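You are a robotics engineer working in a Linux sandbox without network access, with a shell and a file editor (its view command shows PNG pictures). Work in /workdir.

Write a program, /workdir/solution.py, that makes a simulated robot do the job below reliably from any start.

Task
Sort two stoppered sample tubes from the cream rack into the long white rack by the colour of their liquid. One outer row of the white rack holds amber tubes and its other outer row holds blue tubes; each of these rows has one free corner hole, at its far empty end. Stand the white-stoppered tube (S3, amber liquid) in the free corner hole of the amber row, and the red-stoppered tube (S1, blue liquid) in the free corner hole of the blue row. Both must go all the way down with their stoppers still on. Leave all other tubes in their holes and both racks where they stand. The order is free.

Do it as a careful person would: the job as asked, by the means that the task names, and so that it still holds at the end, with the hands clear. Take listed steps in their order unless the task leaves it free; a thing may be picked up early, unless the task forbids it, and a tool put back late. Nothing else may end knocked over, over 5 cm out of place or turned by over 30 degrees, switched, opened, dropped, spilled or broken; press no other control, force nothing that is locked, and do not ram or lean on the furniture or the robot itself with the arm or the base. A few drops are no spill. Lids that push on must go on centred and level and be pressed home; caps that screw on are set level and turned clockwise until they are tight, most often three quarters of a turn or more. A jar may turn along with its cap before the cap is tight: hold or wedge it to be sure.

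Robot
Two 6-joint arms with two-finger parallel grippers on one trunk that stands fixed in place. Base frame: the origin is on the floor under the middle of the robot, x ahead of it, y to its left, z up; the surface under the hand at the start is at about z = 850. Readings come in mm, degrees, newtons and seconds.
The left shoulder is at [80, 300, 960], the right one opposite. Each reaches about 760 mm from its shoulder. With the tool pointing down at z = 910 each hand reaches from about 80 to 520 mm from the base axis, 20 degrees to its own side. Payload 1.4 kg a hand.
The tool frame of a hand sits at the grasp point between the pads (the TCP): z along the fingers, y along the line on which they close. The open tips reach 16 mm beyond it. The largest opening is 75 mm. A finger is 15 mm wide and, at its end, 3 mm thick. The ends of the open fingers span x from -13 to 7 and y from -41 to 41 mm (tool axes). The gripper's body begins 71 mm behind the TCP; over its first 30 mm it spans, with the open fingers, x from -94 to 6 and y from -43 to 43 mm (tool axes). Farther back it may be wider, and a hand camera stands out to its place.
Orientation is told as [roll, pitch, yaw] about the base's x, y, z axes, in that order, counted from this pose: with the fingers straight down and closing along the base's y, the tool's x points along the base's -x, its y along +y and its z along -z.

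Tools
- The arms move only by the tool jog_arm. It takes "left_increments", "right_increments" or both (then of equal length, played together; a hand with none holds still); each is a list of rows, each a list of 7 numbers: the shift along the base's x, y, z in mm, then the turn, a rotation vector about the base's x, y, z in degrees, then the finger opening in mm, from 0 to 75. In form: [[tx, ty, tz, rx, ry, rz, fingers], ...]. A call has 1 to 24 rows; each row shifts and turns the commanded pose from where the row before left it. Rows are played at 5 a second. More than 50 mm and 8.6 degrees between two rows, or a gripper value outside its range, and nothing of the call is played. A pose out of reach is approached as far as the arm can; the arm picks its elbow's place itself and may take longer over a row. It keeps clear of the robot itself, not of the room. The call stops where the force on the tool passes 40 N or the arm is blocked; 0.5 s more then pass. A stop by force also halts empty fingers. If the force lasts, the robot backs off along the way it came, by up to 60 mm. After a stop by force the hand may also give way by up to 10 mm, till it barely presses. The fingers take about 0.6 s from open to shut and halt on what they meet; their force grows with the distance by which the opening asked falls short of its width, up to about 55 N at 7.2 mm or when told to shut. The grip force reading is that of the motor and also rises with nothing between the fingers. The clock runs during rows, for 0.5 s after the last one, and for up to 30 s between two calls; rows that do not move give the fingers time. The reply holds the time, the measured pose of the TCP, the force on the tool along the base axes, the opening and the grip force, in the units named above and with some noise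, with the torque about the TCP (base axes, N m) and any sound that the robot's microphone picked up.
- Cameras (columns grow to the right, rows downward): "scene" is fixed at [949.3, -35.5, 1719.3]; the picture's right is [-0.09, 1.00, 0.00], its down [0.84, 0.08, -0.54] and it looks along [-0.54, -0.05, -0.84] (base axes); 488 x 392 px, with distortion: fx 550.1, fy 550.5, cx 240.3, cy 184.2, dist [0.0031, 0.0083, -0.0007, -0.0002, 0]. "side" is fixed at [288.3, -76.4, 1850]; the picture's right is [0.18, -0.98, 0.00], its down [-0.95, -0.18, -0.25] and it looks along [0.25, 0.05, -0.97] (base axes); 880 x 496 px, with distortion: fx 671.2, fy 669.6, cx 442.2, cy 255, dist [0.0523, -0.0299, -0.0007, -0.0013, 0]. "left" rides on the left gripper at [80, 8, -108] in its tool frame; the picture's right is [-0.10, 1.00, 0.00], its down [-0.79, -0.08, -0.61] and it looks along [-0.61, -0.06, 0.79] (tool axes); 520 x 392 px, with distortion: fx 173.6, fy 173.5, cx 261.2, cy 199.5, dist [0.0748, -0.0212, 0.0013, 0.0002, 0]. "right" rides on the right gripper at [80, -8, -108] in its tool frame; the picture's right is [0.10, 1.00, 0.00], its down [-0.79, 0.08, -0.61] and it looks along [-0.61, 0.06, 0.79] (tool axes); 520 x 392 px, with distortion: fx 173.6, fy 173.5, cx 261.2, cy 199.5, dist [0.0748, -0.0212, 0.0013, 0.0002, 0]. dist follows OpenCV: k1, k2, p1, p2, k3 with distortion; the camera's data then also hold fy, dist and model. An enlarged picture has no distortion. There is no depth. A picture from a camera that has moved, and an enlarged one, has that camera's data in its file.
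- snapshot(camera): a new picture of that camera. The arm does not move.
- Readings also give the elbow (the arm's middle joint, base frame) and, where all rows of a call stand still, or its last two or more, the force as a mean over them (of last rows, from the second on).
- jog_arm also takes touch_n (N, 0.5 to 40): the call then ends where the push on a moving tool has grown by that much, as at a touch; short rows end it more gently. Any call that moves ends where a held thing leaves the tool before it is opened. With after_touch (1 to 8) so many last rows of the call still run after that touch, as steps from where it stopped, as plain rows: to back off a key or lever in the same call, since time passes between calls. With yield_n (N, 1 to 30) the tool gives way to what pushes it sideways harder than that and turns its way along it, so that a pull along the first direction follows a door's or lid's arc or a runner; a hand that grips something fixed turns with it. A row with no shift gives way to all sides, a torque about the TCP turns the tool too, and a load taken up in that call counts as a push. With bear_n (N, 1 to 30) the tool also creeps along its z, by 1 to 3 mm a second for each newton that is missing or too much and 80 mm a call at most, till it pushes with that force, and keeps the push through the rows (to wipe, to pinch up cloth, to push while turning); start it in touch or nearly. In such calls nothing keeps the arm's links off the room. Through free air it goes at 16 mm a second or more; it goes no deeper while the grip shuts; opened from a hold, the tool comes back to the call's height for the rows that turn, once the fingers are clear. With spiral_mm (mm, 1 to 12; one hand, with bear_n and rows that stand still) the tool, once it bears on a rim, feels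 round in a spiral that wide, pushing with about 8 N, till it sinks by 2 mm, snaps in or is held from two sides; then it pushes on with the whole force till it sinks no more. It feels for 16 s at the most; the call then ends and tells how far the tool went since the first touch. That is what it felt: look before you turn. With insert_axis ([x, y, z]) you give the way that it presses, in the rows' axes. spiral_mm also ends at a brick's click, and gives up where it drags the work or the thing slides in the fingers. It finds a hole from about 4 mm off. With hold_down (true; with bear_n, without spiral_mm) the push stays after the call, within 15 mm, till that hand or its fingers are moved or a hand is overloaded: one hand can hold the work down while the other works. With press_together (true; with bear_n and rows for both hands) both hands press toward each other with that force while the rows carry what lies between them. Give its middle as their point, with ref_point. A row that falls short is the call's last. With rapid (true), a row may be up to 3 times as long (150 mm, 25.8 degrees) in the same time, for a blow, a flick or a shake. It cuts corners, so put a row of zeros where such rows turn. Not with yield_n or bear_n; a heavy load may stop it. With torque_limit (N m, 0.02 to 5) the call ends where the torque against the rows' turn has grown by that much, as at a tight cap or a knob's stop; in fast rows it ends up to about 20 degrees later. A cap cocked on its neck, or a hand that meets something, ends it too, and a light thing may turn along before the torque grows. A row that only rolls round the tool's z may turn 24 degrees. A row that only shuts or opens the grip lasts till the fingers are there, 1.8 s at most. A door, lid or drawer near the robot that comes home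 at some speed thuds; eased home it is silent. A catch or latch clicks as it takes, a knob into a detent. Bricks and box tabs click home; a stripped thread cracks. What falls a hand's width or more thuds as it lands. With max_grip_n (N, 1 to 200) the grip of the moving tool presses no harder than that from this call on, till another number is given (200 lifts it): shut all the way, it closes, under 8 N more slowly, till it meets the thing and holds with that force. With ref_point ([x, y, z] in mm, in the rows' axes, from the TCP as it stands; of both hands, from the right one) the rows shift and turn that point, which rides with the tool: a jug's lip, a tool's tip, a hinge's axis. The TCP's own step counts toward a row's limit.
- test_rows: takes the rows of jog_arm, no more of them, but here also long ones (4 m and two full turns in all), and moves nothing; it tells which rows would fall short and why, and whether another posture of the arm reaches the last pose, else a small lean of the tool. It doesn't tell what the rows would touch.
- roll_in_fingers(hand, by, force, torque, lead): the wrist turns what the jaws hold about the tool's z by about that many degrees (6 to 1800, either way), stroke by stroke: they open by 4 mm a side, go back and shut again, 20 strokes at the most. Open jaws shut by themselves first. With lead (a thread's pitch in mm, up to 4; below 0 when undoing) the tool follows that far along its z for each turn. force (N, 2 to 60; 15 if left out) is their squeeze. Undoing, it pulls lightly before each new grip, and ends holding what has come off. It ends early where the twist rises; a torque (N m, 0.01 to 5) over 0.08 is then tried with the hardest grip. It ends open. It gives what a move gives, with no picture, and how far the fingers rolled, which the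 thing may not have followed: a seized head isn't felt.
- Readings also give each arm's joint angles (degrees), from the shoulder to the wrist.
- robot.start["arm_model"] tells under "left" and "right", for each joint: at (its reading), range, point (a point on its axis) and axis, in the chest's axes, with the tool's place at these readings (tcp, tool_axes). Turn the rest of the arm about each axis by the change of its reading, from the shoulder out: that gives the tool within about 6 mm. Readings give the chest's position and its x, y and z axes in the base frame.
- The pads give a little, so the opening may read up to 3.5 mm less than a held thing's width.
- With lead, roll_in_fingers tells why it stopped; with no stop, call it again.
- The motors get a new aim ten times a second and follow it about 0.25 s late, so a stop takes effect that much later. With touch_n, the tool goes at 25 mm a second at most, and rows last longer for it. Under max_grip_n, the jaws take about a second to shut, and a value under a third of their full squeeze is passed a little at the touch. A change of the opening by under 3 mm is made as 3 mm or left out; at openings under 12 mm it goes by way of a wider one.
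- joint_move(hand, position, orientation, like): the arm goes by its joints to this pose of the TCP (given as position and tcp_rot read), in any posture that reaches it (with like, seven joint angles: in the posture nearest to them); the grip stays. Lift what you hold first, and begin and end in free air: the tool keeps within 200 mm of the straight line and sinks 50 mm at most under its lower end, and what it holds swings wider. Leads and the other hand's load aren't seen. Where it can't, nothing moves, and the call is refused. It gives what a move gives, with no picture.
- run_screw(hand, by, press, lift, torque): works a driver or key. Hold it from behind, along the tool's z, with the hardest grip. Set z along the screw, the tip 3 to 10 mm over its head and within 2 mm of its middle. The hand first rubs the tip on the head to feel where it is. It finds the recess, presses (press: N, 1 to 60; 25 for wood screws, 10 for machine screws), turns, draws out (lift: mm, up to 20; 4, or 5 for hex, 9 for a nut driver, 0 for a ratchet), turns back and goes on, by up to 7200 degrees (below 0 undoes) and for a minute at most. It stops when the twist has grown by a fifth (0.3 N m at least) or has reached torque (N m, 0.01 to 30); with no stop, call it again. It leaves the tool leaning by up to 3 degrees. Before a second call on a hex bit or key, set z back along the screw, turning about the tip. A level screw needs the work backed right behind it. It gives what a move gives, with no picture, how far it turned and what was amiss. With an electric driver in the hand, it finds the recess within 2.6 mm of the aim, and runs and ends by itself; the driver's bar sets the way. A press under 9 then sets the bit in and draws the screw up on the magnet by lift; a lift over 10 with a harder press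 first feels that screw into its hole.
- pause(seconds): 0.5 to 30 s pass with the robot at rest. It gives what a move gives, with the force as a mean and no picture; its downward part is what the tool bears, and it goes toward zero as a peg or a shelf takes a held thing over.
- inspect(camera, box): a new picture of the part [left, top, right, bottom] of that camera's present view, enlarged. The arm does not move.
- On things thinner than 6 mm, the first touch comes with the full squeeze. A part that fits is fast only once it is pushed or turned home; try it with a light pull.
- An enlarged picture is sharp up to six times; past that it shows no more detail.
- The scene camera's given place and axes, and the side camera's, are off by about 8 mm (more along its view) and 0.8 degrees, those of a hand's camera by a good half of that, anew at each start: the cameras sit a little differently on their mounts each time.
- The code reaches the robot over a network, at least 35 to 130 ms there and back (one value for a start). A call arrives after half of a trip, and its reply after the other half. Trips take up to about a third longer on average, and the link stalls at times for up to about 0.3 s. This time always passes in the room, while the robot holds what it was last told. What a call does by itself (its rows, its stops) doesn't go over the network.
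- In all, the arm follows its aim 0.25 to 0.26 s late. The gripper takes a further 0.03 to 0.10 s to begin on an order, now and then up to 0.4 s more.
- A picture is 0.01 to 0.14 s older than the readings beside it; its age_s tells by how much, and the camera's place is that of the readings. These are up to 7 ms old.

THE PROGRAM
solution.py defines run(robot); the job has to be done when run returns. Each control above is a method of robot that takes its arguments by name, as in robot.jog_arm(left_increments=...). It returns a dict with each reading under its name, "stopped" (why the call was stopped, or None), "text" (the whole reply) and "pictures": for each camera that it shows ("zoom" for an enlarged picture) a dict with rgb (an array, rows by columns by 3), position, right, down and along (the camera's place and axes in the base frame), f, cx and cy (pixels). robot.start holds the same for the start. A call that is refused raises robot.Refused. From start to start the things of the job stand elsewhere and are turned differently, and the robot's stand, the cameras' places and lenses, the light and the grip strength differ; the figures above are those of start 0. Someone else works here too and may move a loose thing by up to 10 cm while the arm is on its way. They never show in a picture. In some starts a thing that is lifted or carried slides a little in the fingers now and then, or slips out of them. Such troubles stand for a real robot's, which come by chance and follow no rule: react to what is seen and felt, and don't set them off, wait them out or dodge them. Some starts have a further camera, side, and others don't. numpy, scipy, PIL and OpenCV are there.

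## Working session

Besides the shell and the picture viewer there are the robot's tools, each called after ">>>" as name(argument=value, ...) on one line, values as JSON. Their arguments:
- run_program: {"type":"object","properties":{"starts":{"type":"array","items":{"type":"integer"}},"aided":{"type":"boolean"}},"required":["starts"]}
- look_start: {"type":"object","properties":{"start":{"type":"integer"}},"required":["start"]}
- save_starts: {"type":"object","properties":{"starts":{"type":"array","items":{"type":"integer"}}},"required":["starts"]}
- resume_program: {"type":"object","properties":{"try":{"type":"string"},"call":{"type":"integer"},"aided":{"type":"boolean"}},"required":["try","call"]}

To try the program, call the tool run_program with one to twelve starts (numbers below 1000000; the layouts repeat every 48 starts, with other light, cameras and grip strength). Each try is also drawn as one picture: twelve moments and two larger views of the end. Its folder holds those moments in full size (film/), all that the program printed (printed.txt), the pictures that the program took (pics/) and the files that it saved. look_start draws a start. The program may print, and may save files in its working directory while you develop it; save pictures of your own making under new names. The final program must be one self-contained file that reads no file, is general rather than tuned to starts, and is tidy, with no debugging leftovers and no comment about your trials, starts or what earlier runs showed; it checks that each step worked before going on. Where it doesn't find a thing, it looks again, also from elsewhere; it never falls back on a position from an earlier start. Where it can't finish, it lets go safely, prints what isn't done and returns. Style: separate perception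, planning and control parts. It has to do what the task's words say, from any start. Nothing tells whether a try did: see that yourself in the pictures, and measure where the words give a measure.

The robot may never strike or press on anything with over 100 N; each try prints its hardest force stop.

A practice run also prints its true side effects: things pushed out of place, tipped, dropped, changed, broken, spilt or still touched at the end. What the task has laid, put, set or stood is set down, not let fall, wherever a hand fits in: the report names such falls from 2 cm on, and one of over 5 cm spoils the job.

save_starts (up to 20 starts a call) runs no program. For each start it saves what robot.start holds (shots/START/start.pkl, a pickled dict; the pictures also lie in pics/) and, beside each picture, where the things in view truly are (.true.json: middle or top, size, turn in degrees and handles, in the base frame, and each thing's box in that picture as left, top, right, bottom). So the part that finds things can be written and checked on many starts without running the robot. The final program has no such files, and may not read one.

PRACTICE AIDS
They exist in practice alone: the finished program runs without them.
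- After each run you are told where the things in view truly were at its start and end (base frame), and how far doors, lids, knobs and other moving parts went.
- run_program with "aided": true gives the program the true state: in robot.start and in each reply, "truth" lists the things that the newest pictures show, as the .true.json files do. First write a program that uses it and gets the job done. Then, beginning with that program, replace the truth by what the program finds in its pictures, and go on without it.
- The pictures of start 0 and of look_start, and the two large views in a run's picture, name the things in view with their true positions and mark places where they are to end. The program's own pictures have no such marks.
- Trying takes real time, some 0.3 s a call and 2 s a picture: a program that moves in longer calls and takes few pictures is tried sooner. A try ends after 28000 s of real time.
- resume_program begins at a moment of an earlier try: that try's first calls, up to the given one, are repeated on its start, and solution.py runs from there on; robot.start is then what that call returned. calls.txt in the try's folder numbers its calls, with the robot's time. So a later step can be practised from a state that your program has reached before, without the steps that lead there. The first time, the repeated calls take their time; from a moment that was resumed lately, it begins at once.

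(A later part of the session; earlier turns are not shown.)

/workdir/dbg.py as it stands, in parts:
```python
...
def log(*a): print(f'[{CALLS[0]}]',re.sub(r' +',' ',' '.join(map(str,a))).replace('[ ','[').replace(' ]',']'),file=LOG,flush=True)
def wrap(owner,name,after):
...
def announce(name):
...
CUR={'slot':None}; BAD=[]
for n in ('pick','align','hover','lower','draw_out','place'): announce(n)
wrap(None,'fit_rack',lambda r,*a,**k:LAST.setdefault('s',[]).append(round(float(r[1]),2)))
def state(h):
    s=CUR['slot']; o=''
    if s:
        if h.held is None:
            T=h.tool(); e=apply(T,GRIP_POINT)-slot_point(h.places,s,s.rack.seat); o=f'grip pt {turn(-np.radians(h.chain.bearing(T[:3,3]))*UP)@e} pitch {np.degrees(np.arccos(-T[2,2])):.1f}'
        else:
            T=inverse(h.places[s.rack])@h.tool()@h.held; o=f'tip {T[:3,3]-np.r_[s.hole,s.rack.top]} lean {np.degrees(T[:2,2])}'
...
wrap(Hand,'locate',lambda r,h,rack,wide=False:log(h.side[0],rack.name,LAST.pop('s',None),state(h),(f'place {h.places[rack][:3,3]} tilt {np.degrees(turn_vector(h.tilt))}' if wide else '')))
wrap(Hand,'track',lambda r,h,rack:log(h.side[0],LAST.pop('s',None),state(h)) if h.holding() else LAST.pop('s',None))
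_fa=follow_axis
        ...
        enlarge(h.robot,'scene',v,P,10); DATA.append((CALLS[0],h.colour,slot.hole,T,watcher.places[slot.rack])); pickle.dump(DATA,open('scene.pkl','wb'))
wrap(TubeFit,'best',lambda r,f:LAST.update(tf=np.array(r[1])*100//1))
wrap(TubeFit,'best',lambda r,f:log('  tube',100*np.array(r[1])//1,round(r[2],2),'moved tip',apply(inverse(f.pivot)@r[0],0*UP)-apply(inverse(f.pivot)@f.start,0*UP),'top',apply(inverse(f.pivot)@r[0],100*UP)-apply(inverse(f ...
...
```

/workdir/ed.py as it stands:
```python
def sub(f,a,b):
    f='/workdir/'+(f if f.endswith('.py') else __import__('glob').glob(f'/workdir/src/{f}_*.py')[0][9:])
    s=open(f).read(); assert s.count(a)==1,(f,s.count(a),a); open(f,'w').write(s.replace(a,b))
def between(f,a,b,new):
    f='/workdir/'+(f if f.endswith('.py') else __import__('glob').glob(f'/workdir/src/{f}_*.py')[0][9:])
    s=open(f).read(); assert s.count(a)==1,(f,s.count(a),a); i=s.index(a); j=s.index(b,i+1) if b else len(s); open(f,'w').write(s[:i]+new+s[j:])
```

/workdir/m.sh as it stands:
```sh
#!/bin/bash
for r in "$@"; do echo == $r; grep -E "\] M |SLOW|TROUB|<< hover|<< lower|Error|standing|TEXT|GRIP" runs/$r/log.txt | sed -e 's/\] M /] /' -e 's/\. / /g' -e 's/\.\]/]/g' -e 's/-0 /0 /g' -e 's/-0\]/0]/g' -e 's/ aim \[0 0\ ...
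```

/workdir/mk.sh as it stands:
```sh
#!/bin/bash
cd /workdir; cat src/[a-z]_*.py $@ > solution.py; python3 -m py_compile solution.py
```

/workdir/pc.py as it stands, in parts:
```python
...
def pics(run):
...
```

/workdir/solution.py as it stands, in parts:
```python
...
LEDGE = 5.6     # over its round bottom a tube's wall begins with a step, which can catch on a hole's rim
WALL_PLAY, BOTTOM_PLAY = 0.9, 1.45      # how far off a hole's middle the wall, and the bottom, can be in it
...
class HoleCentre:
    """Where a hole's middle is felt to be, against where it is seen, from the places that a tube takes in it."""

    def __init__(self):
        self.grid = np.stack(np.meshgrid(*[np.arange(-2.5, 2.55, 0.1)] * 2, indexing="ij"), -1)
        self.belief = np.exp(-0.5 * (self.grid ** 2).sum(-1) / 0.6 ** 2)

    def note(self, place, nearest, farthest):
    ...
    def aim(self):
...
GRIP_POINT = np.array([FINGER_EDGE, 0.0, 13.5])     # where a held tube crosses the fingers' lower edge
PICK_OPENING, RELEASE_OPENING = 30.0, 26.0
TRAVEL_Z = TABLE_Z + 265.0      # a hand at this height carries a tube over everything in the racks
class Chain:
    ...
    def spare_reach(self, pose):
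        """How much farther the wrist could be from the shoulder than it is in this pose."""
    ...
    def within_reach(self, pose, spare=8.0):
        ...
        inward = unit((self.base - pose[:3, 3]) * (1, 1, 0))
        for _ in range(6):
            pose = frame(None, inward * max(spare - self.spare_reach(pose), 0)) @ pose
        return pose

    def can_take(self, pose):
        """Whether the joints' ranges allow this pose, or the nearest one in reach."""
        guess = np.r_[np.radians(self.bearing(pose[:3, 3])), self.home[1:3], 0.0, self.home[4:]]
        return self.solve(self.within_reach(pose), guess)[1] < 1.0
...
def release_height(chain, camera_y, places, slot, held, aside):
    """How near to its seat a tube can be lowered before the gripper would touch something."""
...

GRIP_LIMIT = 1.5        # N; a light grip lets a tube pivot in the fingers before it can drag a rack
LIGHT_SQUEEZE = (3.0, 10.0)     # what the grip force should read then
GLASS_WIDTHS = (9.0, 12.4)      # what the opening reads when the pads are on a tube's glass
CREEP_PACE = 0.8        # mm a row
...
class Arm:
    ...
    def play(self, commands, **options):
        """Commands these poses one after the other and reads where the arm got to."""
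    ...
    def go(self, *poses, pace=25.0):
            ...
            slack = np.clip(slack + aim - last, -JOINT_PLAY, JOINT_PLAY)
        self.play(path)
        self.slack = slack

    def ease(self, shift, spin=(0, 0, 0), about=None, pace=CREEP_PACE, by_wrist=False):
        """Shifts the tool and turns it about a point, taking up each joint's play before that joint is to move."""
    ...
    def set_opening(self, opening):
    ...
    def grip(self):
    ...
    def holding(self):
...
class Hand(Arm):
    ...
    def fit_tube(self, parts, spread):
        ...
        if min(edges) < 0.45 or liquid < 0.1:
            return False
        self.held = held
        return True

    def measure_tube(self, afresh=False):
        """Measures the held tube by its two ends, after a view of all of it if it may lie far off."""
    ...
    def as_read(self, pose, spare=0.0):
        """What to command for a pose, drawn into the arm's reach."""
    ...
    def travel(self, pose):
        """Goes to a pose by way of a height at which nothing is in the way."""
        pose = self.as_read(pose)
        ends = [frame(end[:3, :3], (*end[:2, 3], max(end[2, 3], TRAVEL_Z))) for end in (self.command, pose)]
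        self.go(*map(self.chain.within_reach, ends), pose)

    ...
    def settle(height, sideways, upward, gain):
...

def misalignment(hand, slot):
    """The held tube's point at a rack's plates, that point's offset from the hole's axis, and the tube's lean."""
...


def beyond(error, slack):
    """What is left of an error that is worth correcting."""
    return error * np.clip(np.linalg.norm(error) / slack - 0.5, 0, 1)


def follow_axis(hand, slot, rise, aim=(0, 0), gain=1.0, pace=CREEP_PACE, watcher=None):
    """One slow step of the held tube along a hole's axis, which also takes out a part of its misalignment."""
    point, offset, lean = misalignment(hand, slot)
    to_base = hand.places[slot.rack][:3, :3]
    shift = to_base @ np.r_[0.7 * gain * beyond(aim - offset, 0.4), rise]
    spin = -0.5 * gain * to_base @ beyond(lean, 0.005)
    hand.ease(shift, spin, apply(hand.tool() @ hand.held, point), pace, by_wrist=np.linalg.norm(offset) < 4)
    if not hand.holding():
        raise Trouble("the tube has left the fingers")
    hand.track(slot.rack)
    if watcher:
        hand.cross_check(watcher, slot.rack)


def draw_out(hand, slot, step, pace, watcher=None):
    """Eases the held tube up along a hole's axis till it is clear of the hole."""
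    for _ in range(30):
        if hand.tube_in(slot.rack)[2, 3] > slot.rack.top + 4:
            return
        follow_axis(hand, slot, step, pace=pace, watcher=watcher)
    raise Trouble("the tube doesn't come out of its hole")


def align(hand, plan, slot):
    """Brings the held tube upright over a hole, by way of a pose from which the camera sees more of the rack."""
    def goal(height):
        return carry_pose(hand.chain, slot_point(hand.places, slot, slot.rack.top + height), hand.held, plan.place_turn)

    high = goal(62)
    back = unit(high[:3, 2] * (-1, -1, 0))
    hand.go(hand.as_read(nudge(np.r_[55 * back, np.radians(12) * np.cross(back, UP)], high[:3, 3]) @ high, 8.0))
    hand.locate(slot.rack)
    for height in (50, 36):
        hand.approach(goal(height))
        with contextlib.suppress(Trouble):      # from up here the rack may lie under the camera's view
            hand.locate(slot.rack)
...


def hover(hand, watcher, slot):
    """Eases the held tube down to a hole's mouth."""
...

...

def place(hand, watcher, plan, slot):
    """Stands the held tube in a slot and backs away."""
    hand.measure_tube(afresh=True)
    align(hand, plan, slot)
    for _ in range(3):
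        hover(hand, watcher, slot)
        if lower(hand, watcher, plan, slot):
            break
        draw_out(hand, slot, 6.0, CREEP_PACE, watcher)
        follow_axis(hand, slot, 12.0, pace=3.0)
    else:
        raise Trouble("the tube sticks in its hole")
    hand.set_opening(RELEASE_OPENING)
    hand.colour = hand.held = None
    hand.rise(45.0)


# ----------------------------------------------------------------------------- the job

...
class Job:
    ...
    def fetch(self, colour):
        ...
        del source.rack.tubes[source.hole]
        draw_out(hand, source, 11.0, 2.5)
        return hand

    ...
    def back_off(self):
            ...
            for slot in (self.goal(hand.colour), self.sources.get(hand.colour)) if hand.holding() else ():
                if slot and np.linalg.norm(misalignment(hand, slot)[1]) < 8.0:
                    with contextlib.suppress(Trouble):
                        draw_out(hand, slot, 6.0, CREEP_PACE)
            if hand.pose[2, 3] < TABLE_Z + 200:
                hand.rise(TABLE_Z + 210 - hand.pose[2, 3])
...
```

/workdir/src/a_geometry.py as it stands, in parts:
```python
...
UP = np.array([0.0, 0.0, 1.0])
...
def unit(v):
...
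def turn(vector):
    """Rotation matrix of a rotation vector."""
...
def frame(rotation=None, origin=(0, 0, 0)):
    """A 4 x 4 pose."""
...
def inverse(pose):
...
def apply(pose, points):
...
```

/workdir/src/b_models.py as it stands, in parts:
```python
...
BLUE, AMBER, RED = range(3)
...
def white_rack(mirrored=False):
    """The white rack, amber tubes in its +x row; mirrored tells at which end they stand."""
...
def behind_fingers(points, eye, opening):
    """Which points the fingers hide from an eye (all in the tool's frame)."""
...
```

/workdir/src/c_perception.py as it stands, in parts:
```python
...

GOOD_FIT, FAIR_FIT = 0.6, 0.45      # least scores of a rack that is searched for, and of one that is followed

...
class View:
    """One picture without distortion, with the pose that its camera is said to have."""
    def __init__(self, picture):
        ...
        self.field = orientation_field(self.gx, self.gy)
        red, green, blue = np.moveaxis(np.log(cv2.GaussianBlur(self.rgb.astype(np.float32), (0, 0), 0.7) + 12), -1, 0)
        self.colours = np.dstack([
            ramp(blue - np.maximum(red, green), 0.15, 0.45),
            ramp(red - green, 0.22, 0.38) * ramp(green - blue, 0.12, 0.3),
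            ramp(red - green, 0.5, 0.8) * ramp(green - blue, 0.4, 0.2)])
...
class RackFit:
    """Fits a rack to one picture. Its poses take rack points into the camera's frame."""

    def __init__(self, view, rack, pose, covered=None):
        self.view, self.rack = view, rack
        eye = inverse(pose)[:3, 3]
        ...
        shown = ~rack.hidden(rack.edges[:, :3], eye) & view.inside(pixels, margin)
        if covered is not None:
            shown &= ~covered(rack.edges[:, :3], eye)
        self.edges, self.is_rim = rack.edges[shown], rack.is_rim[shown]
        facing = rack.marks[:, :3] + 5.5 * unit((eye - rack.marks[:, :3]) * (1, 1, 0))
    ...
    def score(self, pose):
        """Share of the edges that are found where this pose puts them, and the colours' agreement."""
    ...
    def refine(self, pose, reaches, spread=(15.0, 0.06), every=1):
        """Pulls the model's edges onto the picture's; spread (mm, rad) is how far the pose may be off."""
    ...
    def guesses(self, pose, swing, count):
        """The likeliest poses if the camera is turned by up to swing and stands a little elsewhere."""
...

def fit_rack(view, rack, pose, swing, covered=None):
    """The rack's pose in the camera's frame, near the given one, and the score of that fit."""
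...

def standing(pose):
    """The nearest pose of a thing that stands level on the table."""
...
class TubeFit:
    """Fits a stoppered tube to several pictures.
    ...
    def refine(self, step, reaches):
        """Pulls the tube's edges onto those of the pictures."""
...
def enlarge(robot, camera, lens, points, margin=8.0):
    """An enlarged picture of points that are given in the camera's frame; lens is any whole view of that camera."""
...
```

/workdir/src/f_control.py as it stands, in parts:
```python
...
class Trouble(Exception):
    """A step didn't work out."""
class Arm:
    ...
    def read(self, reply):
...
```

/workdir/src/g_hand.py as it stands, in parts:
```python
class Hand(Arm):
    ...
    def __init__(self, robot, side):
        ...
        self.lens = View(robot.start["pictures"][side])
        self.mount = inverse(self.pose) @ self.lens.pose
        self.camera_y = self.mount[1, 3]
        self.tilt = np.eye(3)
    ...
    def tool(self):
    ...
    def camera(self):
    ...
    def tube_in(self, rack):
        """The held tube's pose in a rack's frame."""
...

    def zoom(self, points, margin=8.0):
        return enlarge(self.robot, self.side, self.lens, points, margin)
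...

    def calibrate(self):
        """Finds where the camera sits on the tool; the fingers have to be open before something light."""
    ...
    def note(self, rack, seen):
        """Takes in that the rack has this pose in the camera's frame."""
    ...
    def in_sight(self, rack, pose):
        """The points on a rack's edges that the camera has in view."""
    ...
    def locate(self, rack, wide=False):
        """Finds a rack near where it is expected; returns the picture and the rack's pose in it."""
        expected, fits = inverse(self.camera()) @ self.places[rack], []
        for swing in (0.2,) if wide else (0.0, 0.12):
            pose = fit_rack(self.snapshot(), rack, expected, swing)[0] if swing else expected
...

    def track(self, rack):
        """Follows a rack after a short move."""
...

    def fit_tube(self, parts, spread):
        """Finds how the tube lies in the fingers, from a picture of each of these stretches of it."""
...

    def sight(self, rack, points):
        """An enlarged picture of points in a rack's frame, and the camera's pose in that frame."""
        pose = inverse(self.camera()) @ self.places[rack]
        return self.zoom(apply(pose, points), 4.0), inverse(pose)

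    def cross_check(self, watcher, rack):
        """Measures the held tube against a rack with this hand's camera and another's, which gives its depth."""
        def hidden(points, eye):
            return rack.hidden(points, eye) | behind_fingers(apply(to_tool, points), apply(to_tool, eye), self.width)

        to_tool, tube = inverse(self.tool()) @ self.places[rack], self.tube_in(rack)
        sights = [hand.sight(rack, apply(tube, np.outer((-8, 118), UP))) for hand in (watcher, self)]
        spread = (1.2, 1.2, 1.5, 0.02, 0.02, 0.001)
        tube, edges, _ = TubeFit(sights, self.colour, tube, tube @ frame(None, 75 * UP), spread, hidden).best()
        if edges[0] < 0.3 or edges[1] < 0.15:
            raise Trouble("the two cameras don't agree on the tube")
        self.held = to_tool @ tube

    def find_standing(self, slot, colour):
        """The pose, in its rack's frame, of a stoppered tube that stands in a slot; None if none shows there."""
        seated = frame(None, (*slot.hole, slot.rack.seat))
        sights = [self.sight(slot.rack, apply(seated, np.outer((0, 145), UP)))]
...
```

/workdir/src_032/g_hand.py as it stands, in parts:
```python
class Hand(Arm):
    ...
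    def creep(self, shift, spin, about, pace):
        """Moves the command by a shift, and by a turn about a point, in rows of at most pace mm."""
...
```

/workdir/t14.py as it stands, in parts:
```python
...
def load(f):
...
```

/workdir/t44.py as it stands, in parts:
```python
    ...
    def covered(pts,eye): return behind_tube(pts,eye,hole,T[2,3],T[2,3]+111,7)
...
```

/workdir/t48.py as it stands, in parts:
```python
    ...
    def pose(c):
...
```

```bash
cd /workdir && cat t14.py; ls runs/041_start8/pics | sed -n 60,70p; f=$(ls runs/041_start8/pics/*.json | sed -n 60p); cat $f | head -c 900; grep -n "place \[" runs/041_start8/log.txt | cut -c1-60 | head; grep -n "l white\|r white" runs/041_start4/log.txt | grep place | sed -e 's/tip.*place/place/' -e 's/grip pt.*place/place/' | cut -c1-150
```

```text
from dev import *
from pc import pics
import collections,sys
def load(f):
    d=json.load(open(f[:-4]+'.json')); d['rgb']=cv2.imread(f)[:,:,::-1]; return View(d)
if __name__=='__main__':
  white=white_rack(); P=pics('runs/020_start2')
  for calls,place,tilt in (([39,44,46,48,50,52,56,60,64,70,76,82,88,138,140,322,327,329,394],(618.4,-3.3,857.2),(2.1,2.4,0)),([421,426,428,430,434,438,442,452,462,470,476,482,499],(606.9,-3.4,860.3),(2.1,4.2,0))):
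    acc=collections.defaultdict(list)
    for c in calls:
        v=load(P[c]); cam=frame(turn(np.radians(tilt))@v.pose[:3,:3],v.pose[:3,3])
        pose,sc=fit_rack(v,white,inverse(cam)@frame(None,place),0.12)
        if sc<0.7: print(c,'bad',sc); continue
        eye=inverse(pose)[:3,3]
        for i in range(4):
            for j in range(15):
                x,y=white.holes[i,j]; E=ring_samples(x,y,103,6.5,40); E=E[~white.hidden(E[:,:3],eye)]
                if len(E)<36: continue
                px,n=v.outline(pose,E)
                if not v.inside(px).all(): continue
                scale=v.f/apply(pose,(x,y,103))[2]
                if scale<1.3: continue
                g,cl=v.nearest_edges(px,n,1.5*scale)
                J=np.stack([((v.pixels(apply(pose,E[:,:3]+d))-px)*n).sum(1) for d in (np.array([1.,0,0]),np.array([0,1.,0]),(E[:,:3]-(x,y,103))/6.5)],1)
                w=cl.copy(); s=np.zeros(3)
                for _ in range(5):
                    s=np.linalg.solve(J.T@(J*w[:,None])+1e-2*np.eye(3),J.T@(w*g)); w=cl/(1+((g-J@s)/.7)**2)
                if cl.mean()>.5: acc[i,j].append(s)
    print('----')
    for j in range(15):
        print(j,' | '.join((f'{len(acc[i,j]):2d} '+' '.join(f'{a:5.2f}' for a in np.median(acc[i,j],0))) if acc[i,j] else ' '*20 for i in range(4)))
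063_zoom.png
065_zoom.json
065_zoom.png
067_zoom.json
067_zoom.png
070_left.json
070_left.png
071_zoom.json
071_zoom.png
074_right.json
074_right.png
{"position": [298.0, -169.6, 1153.1], "right": [-0.5602, 0.8255, -0.0687], "down": [-0.0097, 0.0764, 0.997], "along": [0.8283, 0.5592, -0.0348], "f": 929.7, "cx": 266.9, "cy": 596.2, "age_s": 0.039}9:[20] l cream [0.76, 0.81] lead [-1.1 0.3 3.5] w 75.0 spare
10:[23] l cream [0.81, 0.81] lead [-0.8 1. 2.6] w 75.0 spare
16:[27] l cream [0.84, 0.89] lead [-0.5 1.9 2.9] w 75.0 spar
44:[59] l white [0.46, 0.86] tip [-9.6 -115.2 123.2] lean [2
45:[62] r white [0.79, 1.03] grip pt [-169.6 -243.7 275.1] p
136:[181] l white [0.72, 0.98] grip pt [-67. 0. 170.6] pitch
141:[187] r cream [0.83, 0.89] grip pt [-50.6 201. 137.] pit
168:[218] r white [0.8, 1.0] tip [33.5 -382.8 124.2] lean [3
169:[222] l white [0.78, 1.05] grip pt [136.6 -134.4 286.3] 
245:[323] r white [0.9, 1.07] grip pt [-66.9 0.6 176.3] pitc
42:[57] l white [0.51, 0.91] place [602.7 -189. 861.6] tilt [-0.1 4.5 0.]
43:[60] r white [0.83, 1.07] place [613. -177.3 849.2] tilt [-0.2 0.5 0.]
107:[143] l white [0.62, 0.96] place [605.6 -186.1 864.9] tilt [-0.1 4.9 0.]
138:[178] r white [0.82, 0.96] place [611.2 -177.4 849.6] tilt [0.3 0.6 0.]
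139:[182] l white [0.72, 1.05] place [606. -185.3 865.8] tilt [0.8 5. 0.]
335:[434] r white [0.87, 1.01] place [610.9 -175.8 849.8] tilt [0.4 0.6 0.]
336:[438] l white [0.72, 1.04] place [606.8 -183.9 865.7] tilt [0.6 5. 0.]
456:[589] r white [0.88, 1.02] place [610.6 -176. 850.5] tilt [0.4 0.7 0.]
457:[593] l white [0.72, 1.04] place [606.1 -184.7 866.] tilt [0.7 5. 0.]
621:[803] r white [0.87, 1.01] place [610.7 -175.8 850.2] tilt [0.3 0.8 0.]
622:[807] l white [0.71, 1.04] place [606.4 -184.7 865.6] tilt [0.7 4.9 0.]
730:[942] r white [0.88, 1.03] place [610.4 -176.3 850.6] tilt [0.4 0.8 0.]
731:[946] l white [0.73, 1.04] place [606. -185. 866.] tilt [0.7 5. 0.]
```

```bash
cd /workdir && cat > t50.py <<'EOF'
from t14 import *
import re
def follow(view,rack,pose,spread):
    def cov(pts,eye): return rack.is_rim&(np.abs(unit(eye-pts)[:,2])<.12)
    f=RackFit(view,rack,pose,cov); p=f.refine(pose,(3,2,2,1.2,1,.8,.6),spread); return p,f.score(p),len(f.edges)
for run in ('041_start4','041_start3','041_start8'):
    P=pics('runs/'+run); L=open(f'runs/{run}/log.txt').read()
    M=[int(c) for c in re.findall(r'\[(\d+)\] M ',L)]
    groups=[[M[0]]]
    for c in M[1:]:
        if c-groups[-1][-1]>12: groups.append([])
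        groups[-1].append(c)
    for gi,G in enumerate(groups[:2]):
        W=[m for m in re.finditer(rf'\[(\d+)\] (\w) white .*place \[(.*?)\] tilt \[(.*?)\]',L) if int(m.group(1))<=G[0]]
        white=white_rack(); col=(BLUE,AMBER)[gi]
        if gi: white.tubes[white.goals[BLUE]]=148
        H=np.r_[white.goals[col],120]
        for name,m,off in (('watch',W[-1],-1),('ownsight',W[-2],0),('owntrack',W[-2],-2)):
            place,tilt=[np.array(m.group(i).split(),float) for i in (3,4)]
            S=[load(P[c+off]) for c in G[:28]]
            v=S[0] if off!=-1 else load(P[int(m.group(1))])
            v0=load(P[G[0]-2]) if off!=-1 else v
            cam=frame(turn(np.radians(tilt))@v0.pose[:3,:3],v0.pose[:3,3])
            p0,sc=max((fit_rack(v0,white,inverse(cam)@frame(turn(np.radians(a)*UP),place),0.15) for a in (0,)),key=lambda f:f[1])
            Wd=v0.pose@p0; W0=Wd; out=[]
            for v in S:
                p,s,n=follow(v,white,inverse(v.pose)@Wd,(.4,.002)); Wn=v.pose@p
                d=apply(Wn,H)-apply(Wd,H); los=unit((apply(Wd,H)-v.pose[:3,3])*(1,1,0)); t=apply(Wn,H)-apply(W0,H)
                out.append((d@los,d@np.cross(UP,los),d[2],s,n,t@los,t@np.cross(UP,los),t[2])); Wd=Wn
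            o=np.array(out)
            print(run[4:],gi,name,round(sc,2),'rms',np.round(np.sqrt((o[1:,:3]**2).mean(0)),2).tolist(),'score',round(o[:,3].mean(),2),round(o[:,3].min(),2),'n',int(o[:,4].min()),'total',o[-1,5:])
EOF
python t50.py
```

```text
start4 0 watch 1.07 rms [0.03, 0.05, 0.06] score 0.81 0.62 n 390 total [-0.2 -0.4 -0.2]
start4 0 ownsight 0.9 rms [0.13, 0.39, 0.33] score 0.79 0.72 n 867 total [-1.3 -3.9 -1.2]
start4 0 owntrack 0.9 rms [0.17, 0.4, 0.39] score 0.83 0.76 n 954 total [-1.5 -3.9 -1. ]
start4 1 watch 1.05 rms [0.01, 0.09, 0.04] score 0.7 0.48 n 365 total [0.  1.4 0. ]
start4 1 ownsight 0.72 rms [0.05, 0.1, 0.18] score 0.52 0.06 n 185 total [-0.3  0.1 -0.2]
start4 1 owntrack 0.72 rms [0.13, 0.14, 0.33] score 0.77 0.72 n 340 total [-1.2 -0.   0.1]
start3 0 watch 0.89 rms [0.03, 0.07, 0.06] score 0.72 0.5 n 364 total [ 0.2 -0.1  0.1]
start3 0 ownsight 0.92 rms [0.16, 0.37, 0.32] score 0.64 0.61 n 860 total [-1.8 -3.7 -1.7]
start3 0 owntrack 0.92 rms [0.23, 0.39, 0.44] score 0.8 0.78 n 1164 total [-1.9 -3.7 -1.6]
start3 1 watch 0.95 rms [0.02, 0.12, 0.05] score 0.62 0.27 n 279 total [ 0.   1.2 -0.2]
start3 1 ownsight 0.67 rms [0.01, 0.03, 0.05] score 0.1 -0.07 n 95 total [0.1 0.2 0.3]
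start3 1 owntrack 0.67 rms [0.05, 0.04, 0.2] score 0.31 0.16 n 486 total [-0.1  0.2 -1.4]
start8 0 watch 1.03 rms [0.03, 0.05, 0.03] score 0.82 0.56 n 355 total [ 0.3 -0.6 -0.1]
start8 0 ownsight 0.89 rms [0.1, 0.28, 0.42] score 0.79 0.74 n 754 total [ 0.5 -2.1 -0.4]
start8 0 owntrack 0.89 rms [0.1, 0.33, 0.39] score 0.82 0.78 n 790 total [ 0.6 -2.3 -0.4]
start8 1 watch 1.05 rms [0.03, 0.09, 0.07] score 0.64 0.22 n 185 total [0.2 1.  0.2]
start8 1 ownsight 0.75 rms [0.04, 0.08, 0.12] score 0.28 0.0 n 98 total [-0.   1.2  0.1]
start8 1 owntrack 0.75 rms [0.17, 0.28, 0.22] score 0.76 0.65 n 218 total [ 2.3  2.  -0.2]
```

```bash
cd /workdir && cat > t51.py <<'EOF'
from t14 import *
np.set_printoptions(precision=2,suppress=True,linewidth=200)
for run in ('041_start0','041_start1','041_start2','041_start3','041_start4','041_start6','041_start8','041_start9'):
    P=pics('runs/'+run); o=[]
    for c in sorted(P)[::3]:
        if c<15: continue
        im=np.log(cv2.imread(P[c])[:,:,::-1].astype(np.float32)+12).reshape(-1,3)
        b=im[im.sum(1)>np.median(im.sum(1))]
        o.append((*np.median(im[:,[0,2]]-im[:,[1]],0),*np.median(b[:,[0,2]]-b[:,[1]],0)))
    o=np.array(o); print(run,np.percentile(o,[2,50,98],axis=0).T.ravel())
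EOF
python t51.py; grep -n "TROUB\|tube \[" runs/041_start0/log.txt | head -12 | cut -c1-150
```

```text
041_start0 [-0.13 -0.12  0.01 -0.14  0.03  0.04 -0.13 -0.13  0.01 -0.13  0.05  0.06]
041_start1 [-0.03 -0.02  0.03 -0.08  0.03  0.05 -0.02 -0.02  0.01 -0.03  0.03  0.04]
041_start2 [-0.03 -0.02  0.   -0.11 -0.02  0.   -0.03 -0.02  0.   -0.05 -0.01  0.  ]
041_start3 [-0.01 -0.01  0.02 -0.1   0.01  0.02 -0.01 -0.01  0.01 -0.03  0.02  0.02]
041_start4 [-0.05 -0.04 -0.03 -0.02  0.01  0.02 -0.05 -0.04 -0.03 -0.02  0.01  0.03]
041_start6 [-0.04 -0.03  0.03 -0.14  0.01  0.02 -0.03 -0.03  0.03 -0.13  0.01  0.02]
041_start8 [-0.03 -0.02  0.02 -0.09 -0.02  0.   -0.03 -0.03  0.01 -0.05 -0.01  0.01]
041_start9 [-0.01  0.    0.02 -0.1  -0.02  0.02 -0.01  0.    0.01 -0.07 -0.01  0.02]
45:[60]  tube [74.] 0.84 moved tip [3.7 -0.3 0.6] top [0.3 1. 0.5]
46:[62]  tube [89. 73.] 0.98 moved tip [-0.4 0.1 -0.] top [-0.5 -0.1 -0.]
54:[73]  tube [84. 79.] 0.99 moved tip [-3.1 1.5 -0.2] top [-1.2 0.6 -0.2]
56:[77]  tube [82. 80.] 0.98 moved tip [-0.3 0. -0.2] top [0. 0.1 -0.2]
59:[81]  tube [81. 78.] 0.94 moved tip [0.3 0. -0.] top [0.2 -0.2 -0.]
62:[85]  tube [81. 84.] 0.91 moved tip [0.2 0. 0.] top [-0. -0.1 0.]
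65:[89]  tube [78. 86.] 0.9 moved tip [0.2 0.1 0.3] top [0.1 -0.1 0.3]
68:[93]  tube [76. 82.] 0.9 moved tip [-0. -0.1 0.1] top [0.2 0.1 0.1]
73:[97]  tube [74. 84.] 0.89 moved tip [0.2 -0. -0.] top [0.1 -0.1 -0.]
76:[101]  tube [81. 86.] 0.89 moved tip [0. -0.1 -0.] top [0.1 0. -0.]
79:[105]  tube [79. 88.] 0.89 moved tip [0. -0.1 0.] top [0.1 0. 0.]
82:[109]  tube [78. 89.] 0.89 moved tip [-0.1 0. 0.] top [0. -0. 0.]
```

```bash
cd /workdir && cat > e1.py <<'EOF'
from ed import *
# E: white balance
sub('c','''        red, green, blue = np.moveaxis(np.log(cv2.GaussianBlur(self.rgb.astype(np.float32), (0, 0), 0.7) + 12), -1, 0)
''','''        red, green, blue = np.moveaxis(np.log(cv2.GaussianBlur(self.rgb.astype(np.float32), (0, 0), 0.7) + 12), -1, 0)
        red -= np.clip(np.median(red - green), -0.2, 0.2)       # most things in view are grey: this is the cast
        blue -= np.clip(np.median(blue - green), -0.05, 0.1)
''')
# B: tracker
sub('c','''    def __init__(self, view, rack, pose, covered=None):
        self.view, self.rack = view, rack''','''    def __init__(self, view, rack, pose):
        self.view, self.rack = view, rack''')
sub('c','''        if covered is not None:
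            shown &= ~covered(rack.edges[:, :3], eye)
''','''        shown &= ~rack.is_rim | (unit(eye - rack.edges[:, :3])[:, 2] > 0.12)    # rims seen edge-on run together
''')
between('c','def fit_rack(','def standing(','''def fit_rack(view, rack, pose, swing):
    """The rack's pose in the camera's frame, near the given one, and the score of that fit."""
    fit = RackFit(view, rack, pose)
    if len(fit.edges) < 60:
        return pose, 0.0
    starts = fit.guesses(pose, swing, 10 if swing > 0.04 else 3)
    every = max(1, len(fit.edges) // 500)
    best = max((fit.refine(start, (3, 3, 2, 2, 1.2), every=every) for start in starts), key=fit.score)
    fit = RackFit(view, rack, best)
    while True:
        shifts = [(0, side * rack.pitch[1], 0) for side in (-1, 1)] + [(side * rack.pitch[0], 0, 0) for side in (-1, 1)]
        rival = max((fit.refine(best @ frame(None, shift), (2, 1.2), every=every) for shift in shifts), key=fit.score)
        if fit.score(rival) < fit.score(best) + 0.005:
            break
        best = rival
    fit = RackFit(view, rack, best)
    best = fit.refine(best, (2, 1.5, 1.0, 0.8, 0.6))
    return best, fit.score(best)


def follow_rack(view, rack, pose):
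    """As fit_rack, for a pose that is known to a millimetre or two."""
    fit = RackFit(view, rack, pose)
    if len(fit.edges) < 60:
        return pose, 0.0
    pose = fit.refine(pose, (3, 2, 2, 1.2, 1.0, 0.8, 0.6), spread=(0.4, 0.002))
    return pose, fit.score(pose)


''')
sub('c','''GOOD_FIT, FAIR_FIT = 0.6, 0.45      # least scores of a rack that is searched for, and of one that is followed''',
'''GOOD_FIT, FAIR_FIT, WEAK_FIT = 0.6, 0.45, 0.25      # least scores of a rack: searched for, expected, followed''')
# A: poses from pictures
sub('g','''        self.mount = inverse(self.pose) @ self.lens.pose
''','''        self.mount = self.given_mount = inverse(self.pose) @ self.lens.pose
''')
between('g','    def zoom(self','    def calibrate','''    def take_in(self, view):
        """Takes the tool's pose from a picture's data, since an arm at rest may still creep."""
        self.pose = view.pose @ inverse(self.given_mount)
        return view

    def zoom(self, points, margin=8.0):
        return self.take_in(enlarge(self.robot, self.side, self.lens, points, margin))

    def snapshot(self):
        return self.take_in(View(self.robot.snapshot(camera=self.side)["pictures"][self.side]))

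    def expected(self, rack):
        """A rack's pose in the camera's frame, by what was last seen of it and the arm's moves since."""
        return inverse(self.camera()) @ self.places[rack]

''')
sub('g','''        expected, fits = inverse(self.camera()) @ self.places[rack], []
''','''        expected, fits = self.expected(rack), []
''')
between('g','    def track(self','    def fit_tube','''    def track(self, rack, around=None):
        """Follows a rack after a short move, in a picture of it or of these points in its frame.

        Where the rack doesn't show, the motors' readings have to do. Returns the picture and its camera's pose.
        """
        points = self.in_sight(rack, self.expected(rack)) if around is None else apply(self.expected(rack), around)
        if len(points):
            view = self.zoom(points)
            pose, score = follow_rack(view, rack, self.expected(rack))
            if score > WEAK_FIT:
                self.note(rack, pose)
            return view, inverse(self.expected(rack))

''')
between('g','    def sight(self','    def find_standing','''    def sight(self, rack, points):
        """An enlarged picture of points in a rack's frame, and the camera's pose in that frame."""
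        return self.zoom(apply(self.expected(rack), points), 4.0), inverse(self.expected(rack))

    def cross_check(self, watcher, rack):
        """Measures the held tube against a rack with this hand's camera and another's, which gives its depth."""
        def hidden(points, eye):
            return rack.hidden(points, eye) | behind_fingers(apply(to_tool, points), apply(to_tool, eye), self.width)

        ends = apply(self.tube_in(rack), np.outer((-8, 118), UP))
        near = rack.edges[np.linalg.norm(rack.edges[:, :3] - (*ends[0, :2], rack.top), axis=1) < 45, :3]
        sights = [watcher.track(rack, np.r_[ends, near]), self.sight(rack, ends)]
        to_tool, tube = inverse(self.tool()) @ self.places[rack], self.tube_in(rack)
        lean = 0.02 if tube[2, 3] > rack.top else 0.008     # in its hole less of it shows
        spread = (1.0, 1.0, 1.5, lean, lean, 0.001)
        tube, edges, _ = TubeFit(sights, self.colour, tube, tube @ frame(None, 75 * UP), spread, hidden).best()
        if edges[0] < 0.25 or edges[1] < 0.15:
            raise Trouble("the two cameras don't agree on the tube")
        self.held = to_tool @ tube

''')
EOF
python e1.py; grep -n "swing" src/g_hand.py src/i_job.py src/c_perception.py | grep -v "def \|half\|grid" | cut -c1-150
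```

```text
src/g_hand.py:66:        for swing in (0.2,) if wide else (0.0, 0.12):
src/g_hand.py:67:            pose = fit_rack(self.snapshot(), rack, expected, swing)[0] if swing else expected
src/c_perception.py:145:        """The likeliest poses if the camera is turned by up to swing and stands a little elsewhere."""
src/c_perception.py:157:        if swing > 0.04:
src/c_perception.py:178:    starts = fit.guesses(pose, swing, 10 if swing > 0.04 else 3)
src/c_perception.py:412:    fits = [(rack, *fit_rack(view, rack, way, swing)) for rack, way in itertools.product(models, ways)]
src/c_perception.py:423:        swing = min(12.0 / np.linalg.norm(guess[:3, 3]), 0.04)
src/c_perception.py:424:        best = max(best, best_model(view, models, guess, swing), key=lambda entry: entry[0])
```

```bash
cd /workdir && cat > e2.py <<'EOF'
from ed import *
sub('c','''    def __init__(self):
        self.grid = np.stack(np.meshgrid(*[np.arange(-2.5, 2.55, 0.1)] * 2, indexing="ij"), -1)
        self.belief = np.exp(-0.5 * (self.grid ** 2).sum(-1) / 0.6 ** 2)
''','''    def __init__(self, likeliest=(0, 0)):
        self.grid = np.stack(np.meshgrid(*[np.arange(-2.5, 2.55, 0.1)] * 2, indexing="ij"), -1)
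        self.belief = np.exp(-0.5 * ((self.grid - likeliest) ** 2).sum(-1) / 0.6 ** 2)
''')
sub('f','''GRIP_LIMIT = 1.5        # N; a light grip lets a tube pivot in the fingers before it can drag a rack
LIGHT_SQUEEZE = (3.0, 10.0)     # what the grip force should read then
''','''GRIP_LIMIT = 7.9        # N; a light grip lets a tube pivot in the fingers before it can drag a rack
LEAST_SQUEEZE, GOOD_SQUEEZE, MOST_SQUEEZE = 3.0, 6.8, 12.0      # readings of the grip force
''')
sub('f','''        self.play(path)
''','''        self.play(path + path[-1:] * 3)
''')
sub('g','''        pose = self.as_read(pose)
''','''        pose = self.as_read(pose, 20.0)     # a stretched arm sways
''')
sub('h','''    for _ in range(6):
        settle(-lower, 1.4, 1.8, 0.75)
        hand.grip()
        if GLASS_WIDTHS[0] < hand.width < GLASS_WIDTHS[1] and LIGHT_SQUEEZE[0] < hand.squeeze < LIGHT_SQUEEZE[1]:
            break
        if hand.width > GLASS_WIDTHS[1] and hand.squeeze > LIGHT_SQUEEZE[0]:    # the pads are on the stopper
''','''    for least in [GOOD_SQUEEZE] * 3 + [LEAST_SQUEEZE] * 4:
        settle(-lower, 1.4, 1.8, 0.75)
        hand.grip()
        if GLASS_WIDTHS[0] < hand.width < GLASS_WIDTHS[1] and least < hand.squeeze < MOST_SQUEEZE:
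            break
        if hand.width > GLASS_WIDTHS[1] and hand.squeeze > LEAST_SQUEEZE:   # the pads are on the stopper
''')
between('h','def misalignment(','def align(','''def beyond(error, slack):
    """What is left of an error that is worth correcting."""
    return error * np.clip(np.linalg.norm(error) / slack - 0.5, 0, 1)


class Pilot:
    """Steers a held tube along the axis of a slot, in small steps and by sight.

    In a hole the tube gives way by pivoting in the fingers, so it is steered as it would lie if it were free.
    """

    def __init__(self, hand, slot, watcher=None):
        self.hand, self.slot, self.rack, self.watcher = hand, slot, slot.rack, watcher
        self.free_axis = hand.held[:3, 2]
        self.misses = 0

    def height(self):
        """Of the tube's bottom over the table."""
        return self.hand.tube_in(self.rack)[2, 3]

    def misalignment(self):
        """The tube's point at the rack's plates (on the tool), its offset from the hole's axis, and the lean."""
        hand, rack = self.hand, self.rack
        plate = rack.top if self.height() > rack.guide + 12 else rack.guide
        point = apply(hand.held, GRIP_LEVEL * UP) + (max(plate - self.height(), LEDGE) - GRIP_LEVEL) * self.free_axis
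        tool = inverse(hand.places[rack]) @ hand.tool()
        return point, apply(tool, point)[:2] - self.slot.hole, np.cross(UP, tool[:3, :3] @ self.free_axis)

    def observe(self):
        if not self.hand.holding():
            raise Trouble("the tube has left the fingers")
        self.hand.track(self.rack)
        if self.watcher:
            self.misses = 0 if self.hand.cross_check(self.watcher, self.rack) else self.misses + 1
            if self.misses > 2 or (self.misses and self.height() > self.rack.top - LEDGE - 2):
                raise Trouble("the two cameras don't agree on the tube")
        if self.height() > self.rack.top:
            self.free_axis = self.hand.held[:3, 2]

    def step(self, rise, aim=(0, 0), gain=1.0, pace=CREEP_PACE):
        """One slow step along the axis, which also takes out a part of the misalignment."""
        point, offset, lean = self.misalignment()
        to_base = self.hand.places[self.rack][:3, :3]
        shift = to_base @ np.r_[0.7 * gain * beyond(aim - offset, 0.4), rise]
        spin = -0.5 * gain * to_base @ beyond(lean, 0.005)
        self.hand.ease(shift, spin, apply(self.hand.tool(), point), pace, by_wrist=np.linalg.norm(offset) < 4)
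        self.observe()

    def draw_out(self, step, pace=CREEP_PACE):
        """Eases the tube up till it is clear of the hole."""
        for _ in range(30):
            if self.height() > self.rack.top + 4:
                return
            self.step(step, pace=pace)
        raise Trouble("the tube doesn't come out of its hole")

    def hover(self):
        """Eases the tube down to the hole's mouth."""
        self.observe()
        for _ in range(16):
            gap, off = self.height() - self.rack.top, np.linalg.norm(self.misalignment()[1])
            if gap < 3.5 and off < 1.5:
                return
            self.step(-0.3 * (gap - 6) if gap < 10 and off > 1.5 else -min(0.4 * gap + 0.5, 6))
        raise Trouble("the tube doesn't come to rest over its hole")

    def descend(self, end, centre, plate=-np.inf):
        """Eases the tube down to a height, past a plate whose rim may catch its ledge; False if it sticks."""
        lag = waited = catches = 0      # how far the command has gone on without the tube; steps spent on centring it
        for _ in range(45):
            height, offset = self.height(), self.misalignment()[1]
            gap = height + LEDGE - plate
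            if height < end + 2.0:
                return True
            if lag > (3.5 if gap < 1.5 else 9):
                if gap > 1.5 or catches == 6:
                    break
                centre.note(offset, WALL_PLAY, BOTTOM_PLAY)
                rise, waited, catches = lag + 3.0, 0, catches + 1
            elif -0.5 < gap < 4 and lag < 1.5 and waited < 2 and np.linalg.norm(centre.aim() - offset) > 0.7:
                rise, waited = 0.0, waited + 1
            else:
                rise = -min(np.clip(gap / 2.2, 2.2, 6), 0.6 * (height - end) + 0.8)
            self.step(rise, centre.aim(), gain=float(lag < 1.5))
            lag = 0 if height - self.height() > 0.8 or rise > 0 else lag - rise
        return False

    def insert(self, release_height):
        """Eases the tube from the hole's mouth through both plates; False if it sticks on the way."""
        centre = HoleCentre()
        for plate in (self.rack.top, self.rack.guide):
            if not self.descend(max(plate - LEDGE - 3.8, release_height), centre, plate):
                return False
            centre = HoleCentre(centre.aim())
        with contextlib.suppress(Trouble):      # from here on the plates guide it to its seat
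            self.descend(release_height, centre)
        return True


''')
between('h','def hover(hand',None,'''def place(hand, watcher, plan, slot):
    """Stands the held tube in a slot and backs away."""
    hand.measure_tube(afresh=True)
    align(hand, plan, slot)
    pilot = Pilot(hand, slot, watcher)
    for _ in range(3):
        pilot.hover()
        height = release_height(hand.chain, hand.camera_y, hand.places, slot, hand.held, plan.place_turn)
        if pilot.insert(slot.rack.seat + height):
            break
        pilot.draw_out(6.0)
        pilot.step(12.0, pace=3.0)
    else:
        raise Trouble("the tube sticks in its hole")
    hand.set_opening(RELEASE_OPENING)
    hand.colour = hand.held = None
    hand.rise(45.0)
''')
sub('g','''        """Measures the held tube against a rack with this hand's camera and another's, which gives its depth."""
''','''        """Measures the held tube against a rack with this hand's camera and another's; False if they don't show it."""
''')
sub('g','''            raise Trouble("the two cameras don't agree on the tube")
        self.held = to_tool @ tube
''','''            return False
        self.held = to_tool @ tube
        return True
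''')
sub('g','tube @ frame(None, 75 * UP), spread','tube @ frame(None, GRIP_LEVEL * UP), spread')
sub('d','''PICK_OPENING, RELEASE''','''GRIP_LEVEL = 75.0       # about where the pads hold a tube, over its bottom
PICK_OPENING, RELEASE''')
sub('i','''        draw_out(hand, source, 11.0, 2.5)
''','''        Pilot(hand, source).draw_out(11.0, pace=2.5)
''')
sub('i','''                if slot and np.linalg.norm(misalignment(hand, slot)[1]) < 8.0:
                    with contextlib.suppress(Trouble):
                        draw_out(hand, slot, 6.0, CREEP_PACE)
''','''                if slot and np.linalg.norm(Pilot(hand, slot).misalignment()[1]) < 8.0:
                    with contextlib.suppress(Trouble):
                        Pilot(hand, slot).draw_out(6.0)
''')
between('dbg.py',"for n in ('pick'","def state(h)","""for n in ('pick','align','place'): announce(n)
for n in ('hover','descend','draw_out'): wrap(Pilot,n,lambda r,*a,n=n,**k:log('<<',n,r))
wrap(None,'fit_rack',lambda r,*a,**k:LAST.setdefault('s',[]).append(round(float(r[1]),2)))
wrap(None,'follow_rack',lambda r,*a,**k:LAST.setdefault('f',[]).append(int(100*r[1])))
""")
between('dbg.py',"wrap(Hand,'track'","wrap(TubeFit,'best',lambda r,f:LAST","""_fa=Pilot.step
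def _step(p,rise,aim=(0,0),gain=1.0,pace=CREEP_PACE):
    h,slot=p.hand,p.slot; p0=h.pose[2,3]; LAST.pop('f',None); _fa(p,rise,aim,gain,pace)
    _,o,l=p.misalignment(); T=h.tube_in(slot.rack)
    log('M' if slot.rack.name=='white' else 'C',f'{rise:.1f}','g' if gain else '-',f'dz {h.pose[2,3]-p0:.1f} z {T[2,3]-slot.rack.top:.1f}','off',o,'g',apply(T,72*UP)[:2]-slot.hole,'tip',T[:2,3]-slot.hole,'aim',np.array(aim),'in',inverse(h.held)[:3,3],f'sp {h.chain.spare_reach(h.pose):.0f}',LAST.get('tf'),np.array(LAST.pop('f',[])))
Pilot.step=_step
""")
EOF
python e2.py && sed -i 's/<< lower/<< desc/; s/cut -c1-120/cut -c1-140/' m.sh && ./mk.sh dbg.py && python -c "
import ast;ast.parse(open('solution.py').read())" && python -m pyflakes solution.py 2>/dev/null | head
```

```text
(no output)
```

```bash
cd /workdir && cat > e3.py <<'EOF'
from ed import *
sub('h','''    def __init__(self, hand, slot, watcher=None):
        self.hand, self.slot, self.rack, self.watcher = hand, slot, slot.rack, watcher
''','''    def __init__(self, hand, slot, watcher=None, aside=0.0):
        self.hand, self.slot, self.rack, self.watcher, self.aside = hand, slot, slot.rack, watcher, aside
''')
sub('h','''    def misalignment(self):
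''','''    def lowest(self):
        """The least height at which the hand still fits in."""
        hand = self.hand
        return self.rack.seat + release_height(hand.chain, hand.camera_y, hand.places, self.slot, hand.held, self.aside)

    def misalignment(self):
''')
sub('h','''    def descend(self, end, centre, plate=-np.inf):
        """Eases the tube down to a height, past a plate whose rim may catch its ledge; False if it sticks."""
''','''    def descend(self, centre, plate=-np.inf):
        """Eases the tube's ledge past a plate, or else the tube as far down as the hand fits; False if it sticks."""
''')
sub('h','''            gap = height + LEDGE - plate
''','''            gap, end = height + LEDGE - plate, max(plate - LEDGE - 3.8, self.lowest())
''')
sub('h','def insert(self, release_height):','def insert(self):')
sub('h','self.descend(max(plate - LEDGE - 3.8, release_height), centre, plate)','self.descend(centre, plate)')
sub('h','self.descend(release_height, centre)','self.descend(centre)')
sub('h','''    pilot = Pilot(hand, slot, watcher)
''','''    pilot = Pilot(hand, slot, watcher, plan.place_turn)
''')
sub('h','''        height = release_height(hand.chain, hand.camera_y, hand.places, slot, hand.held, plan.place_turn)
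        if pilot.insert(slot.rack.seat + height):
''','''        if pilot.insert():
''')
EOF
python e3.py && ./mk.sh dbg.py
```

```text
(no output)
```

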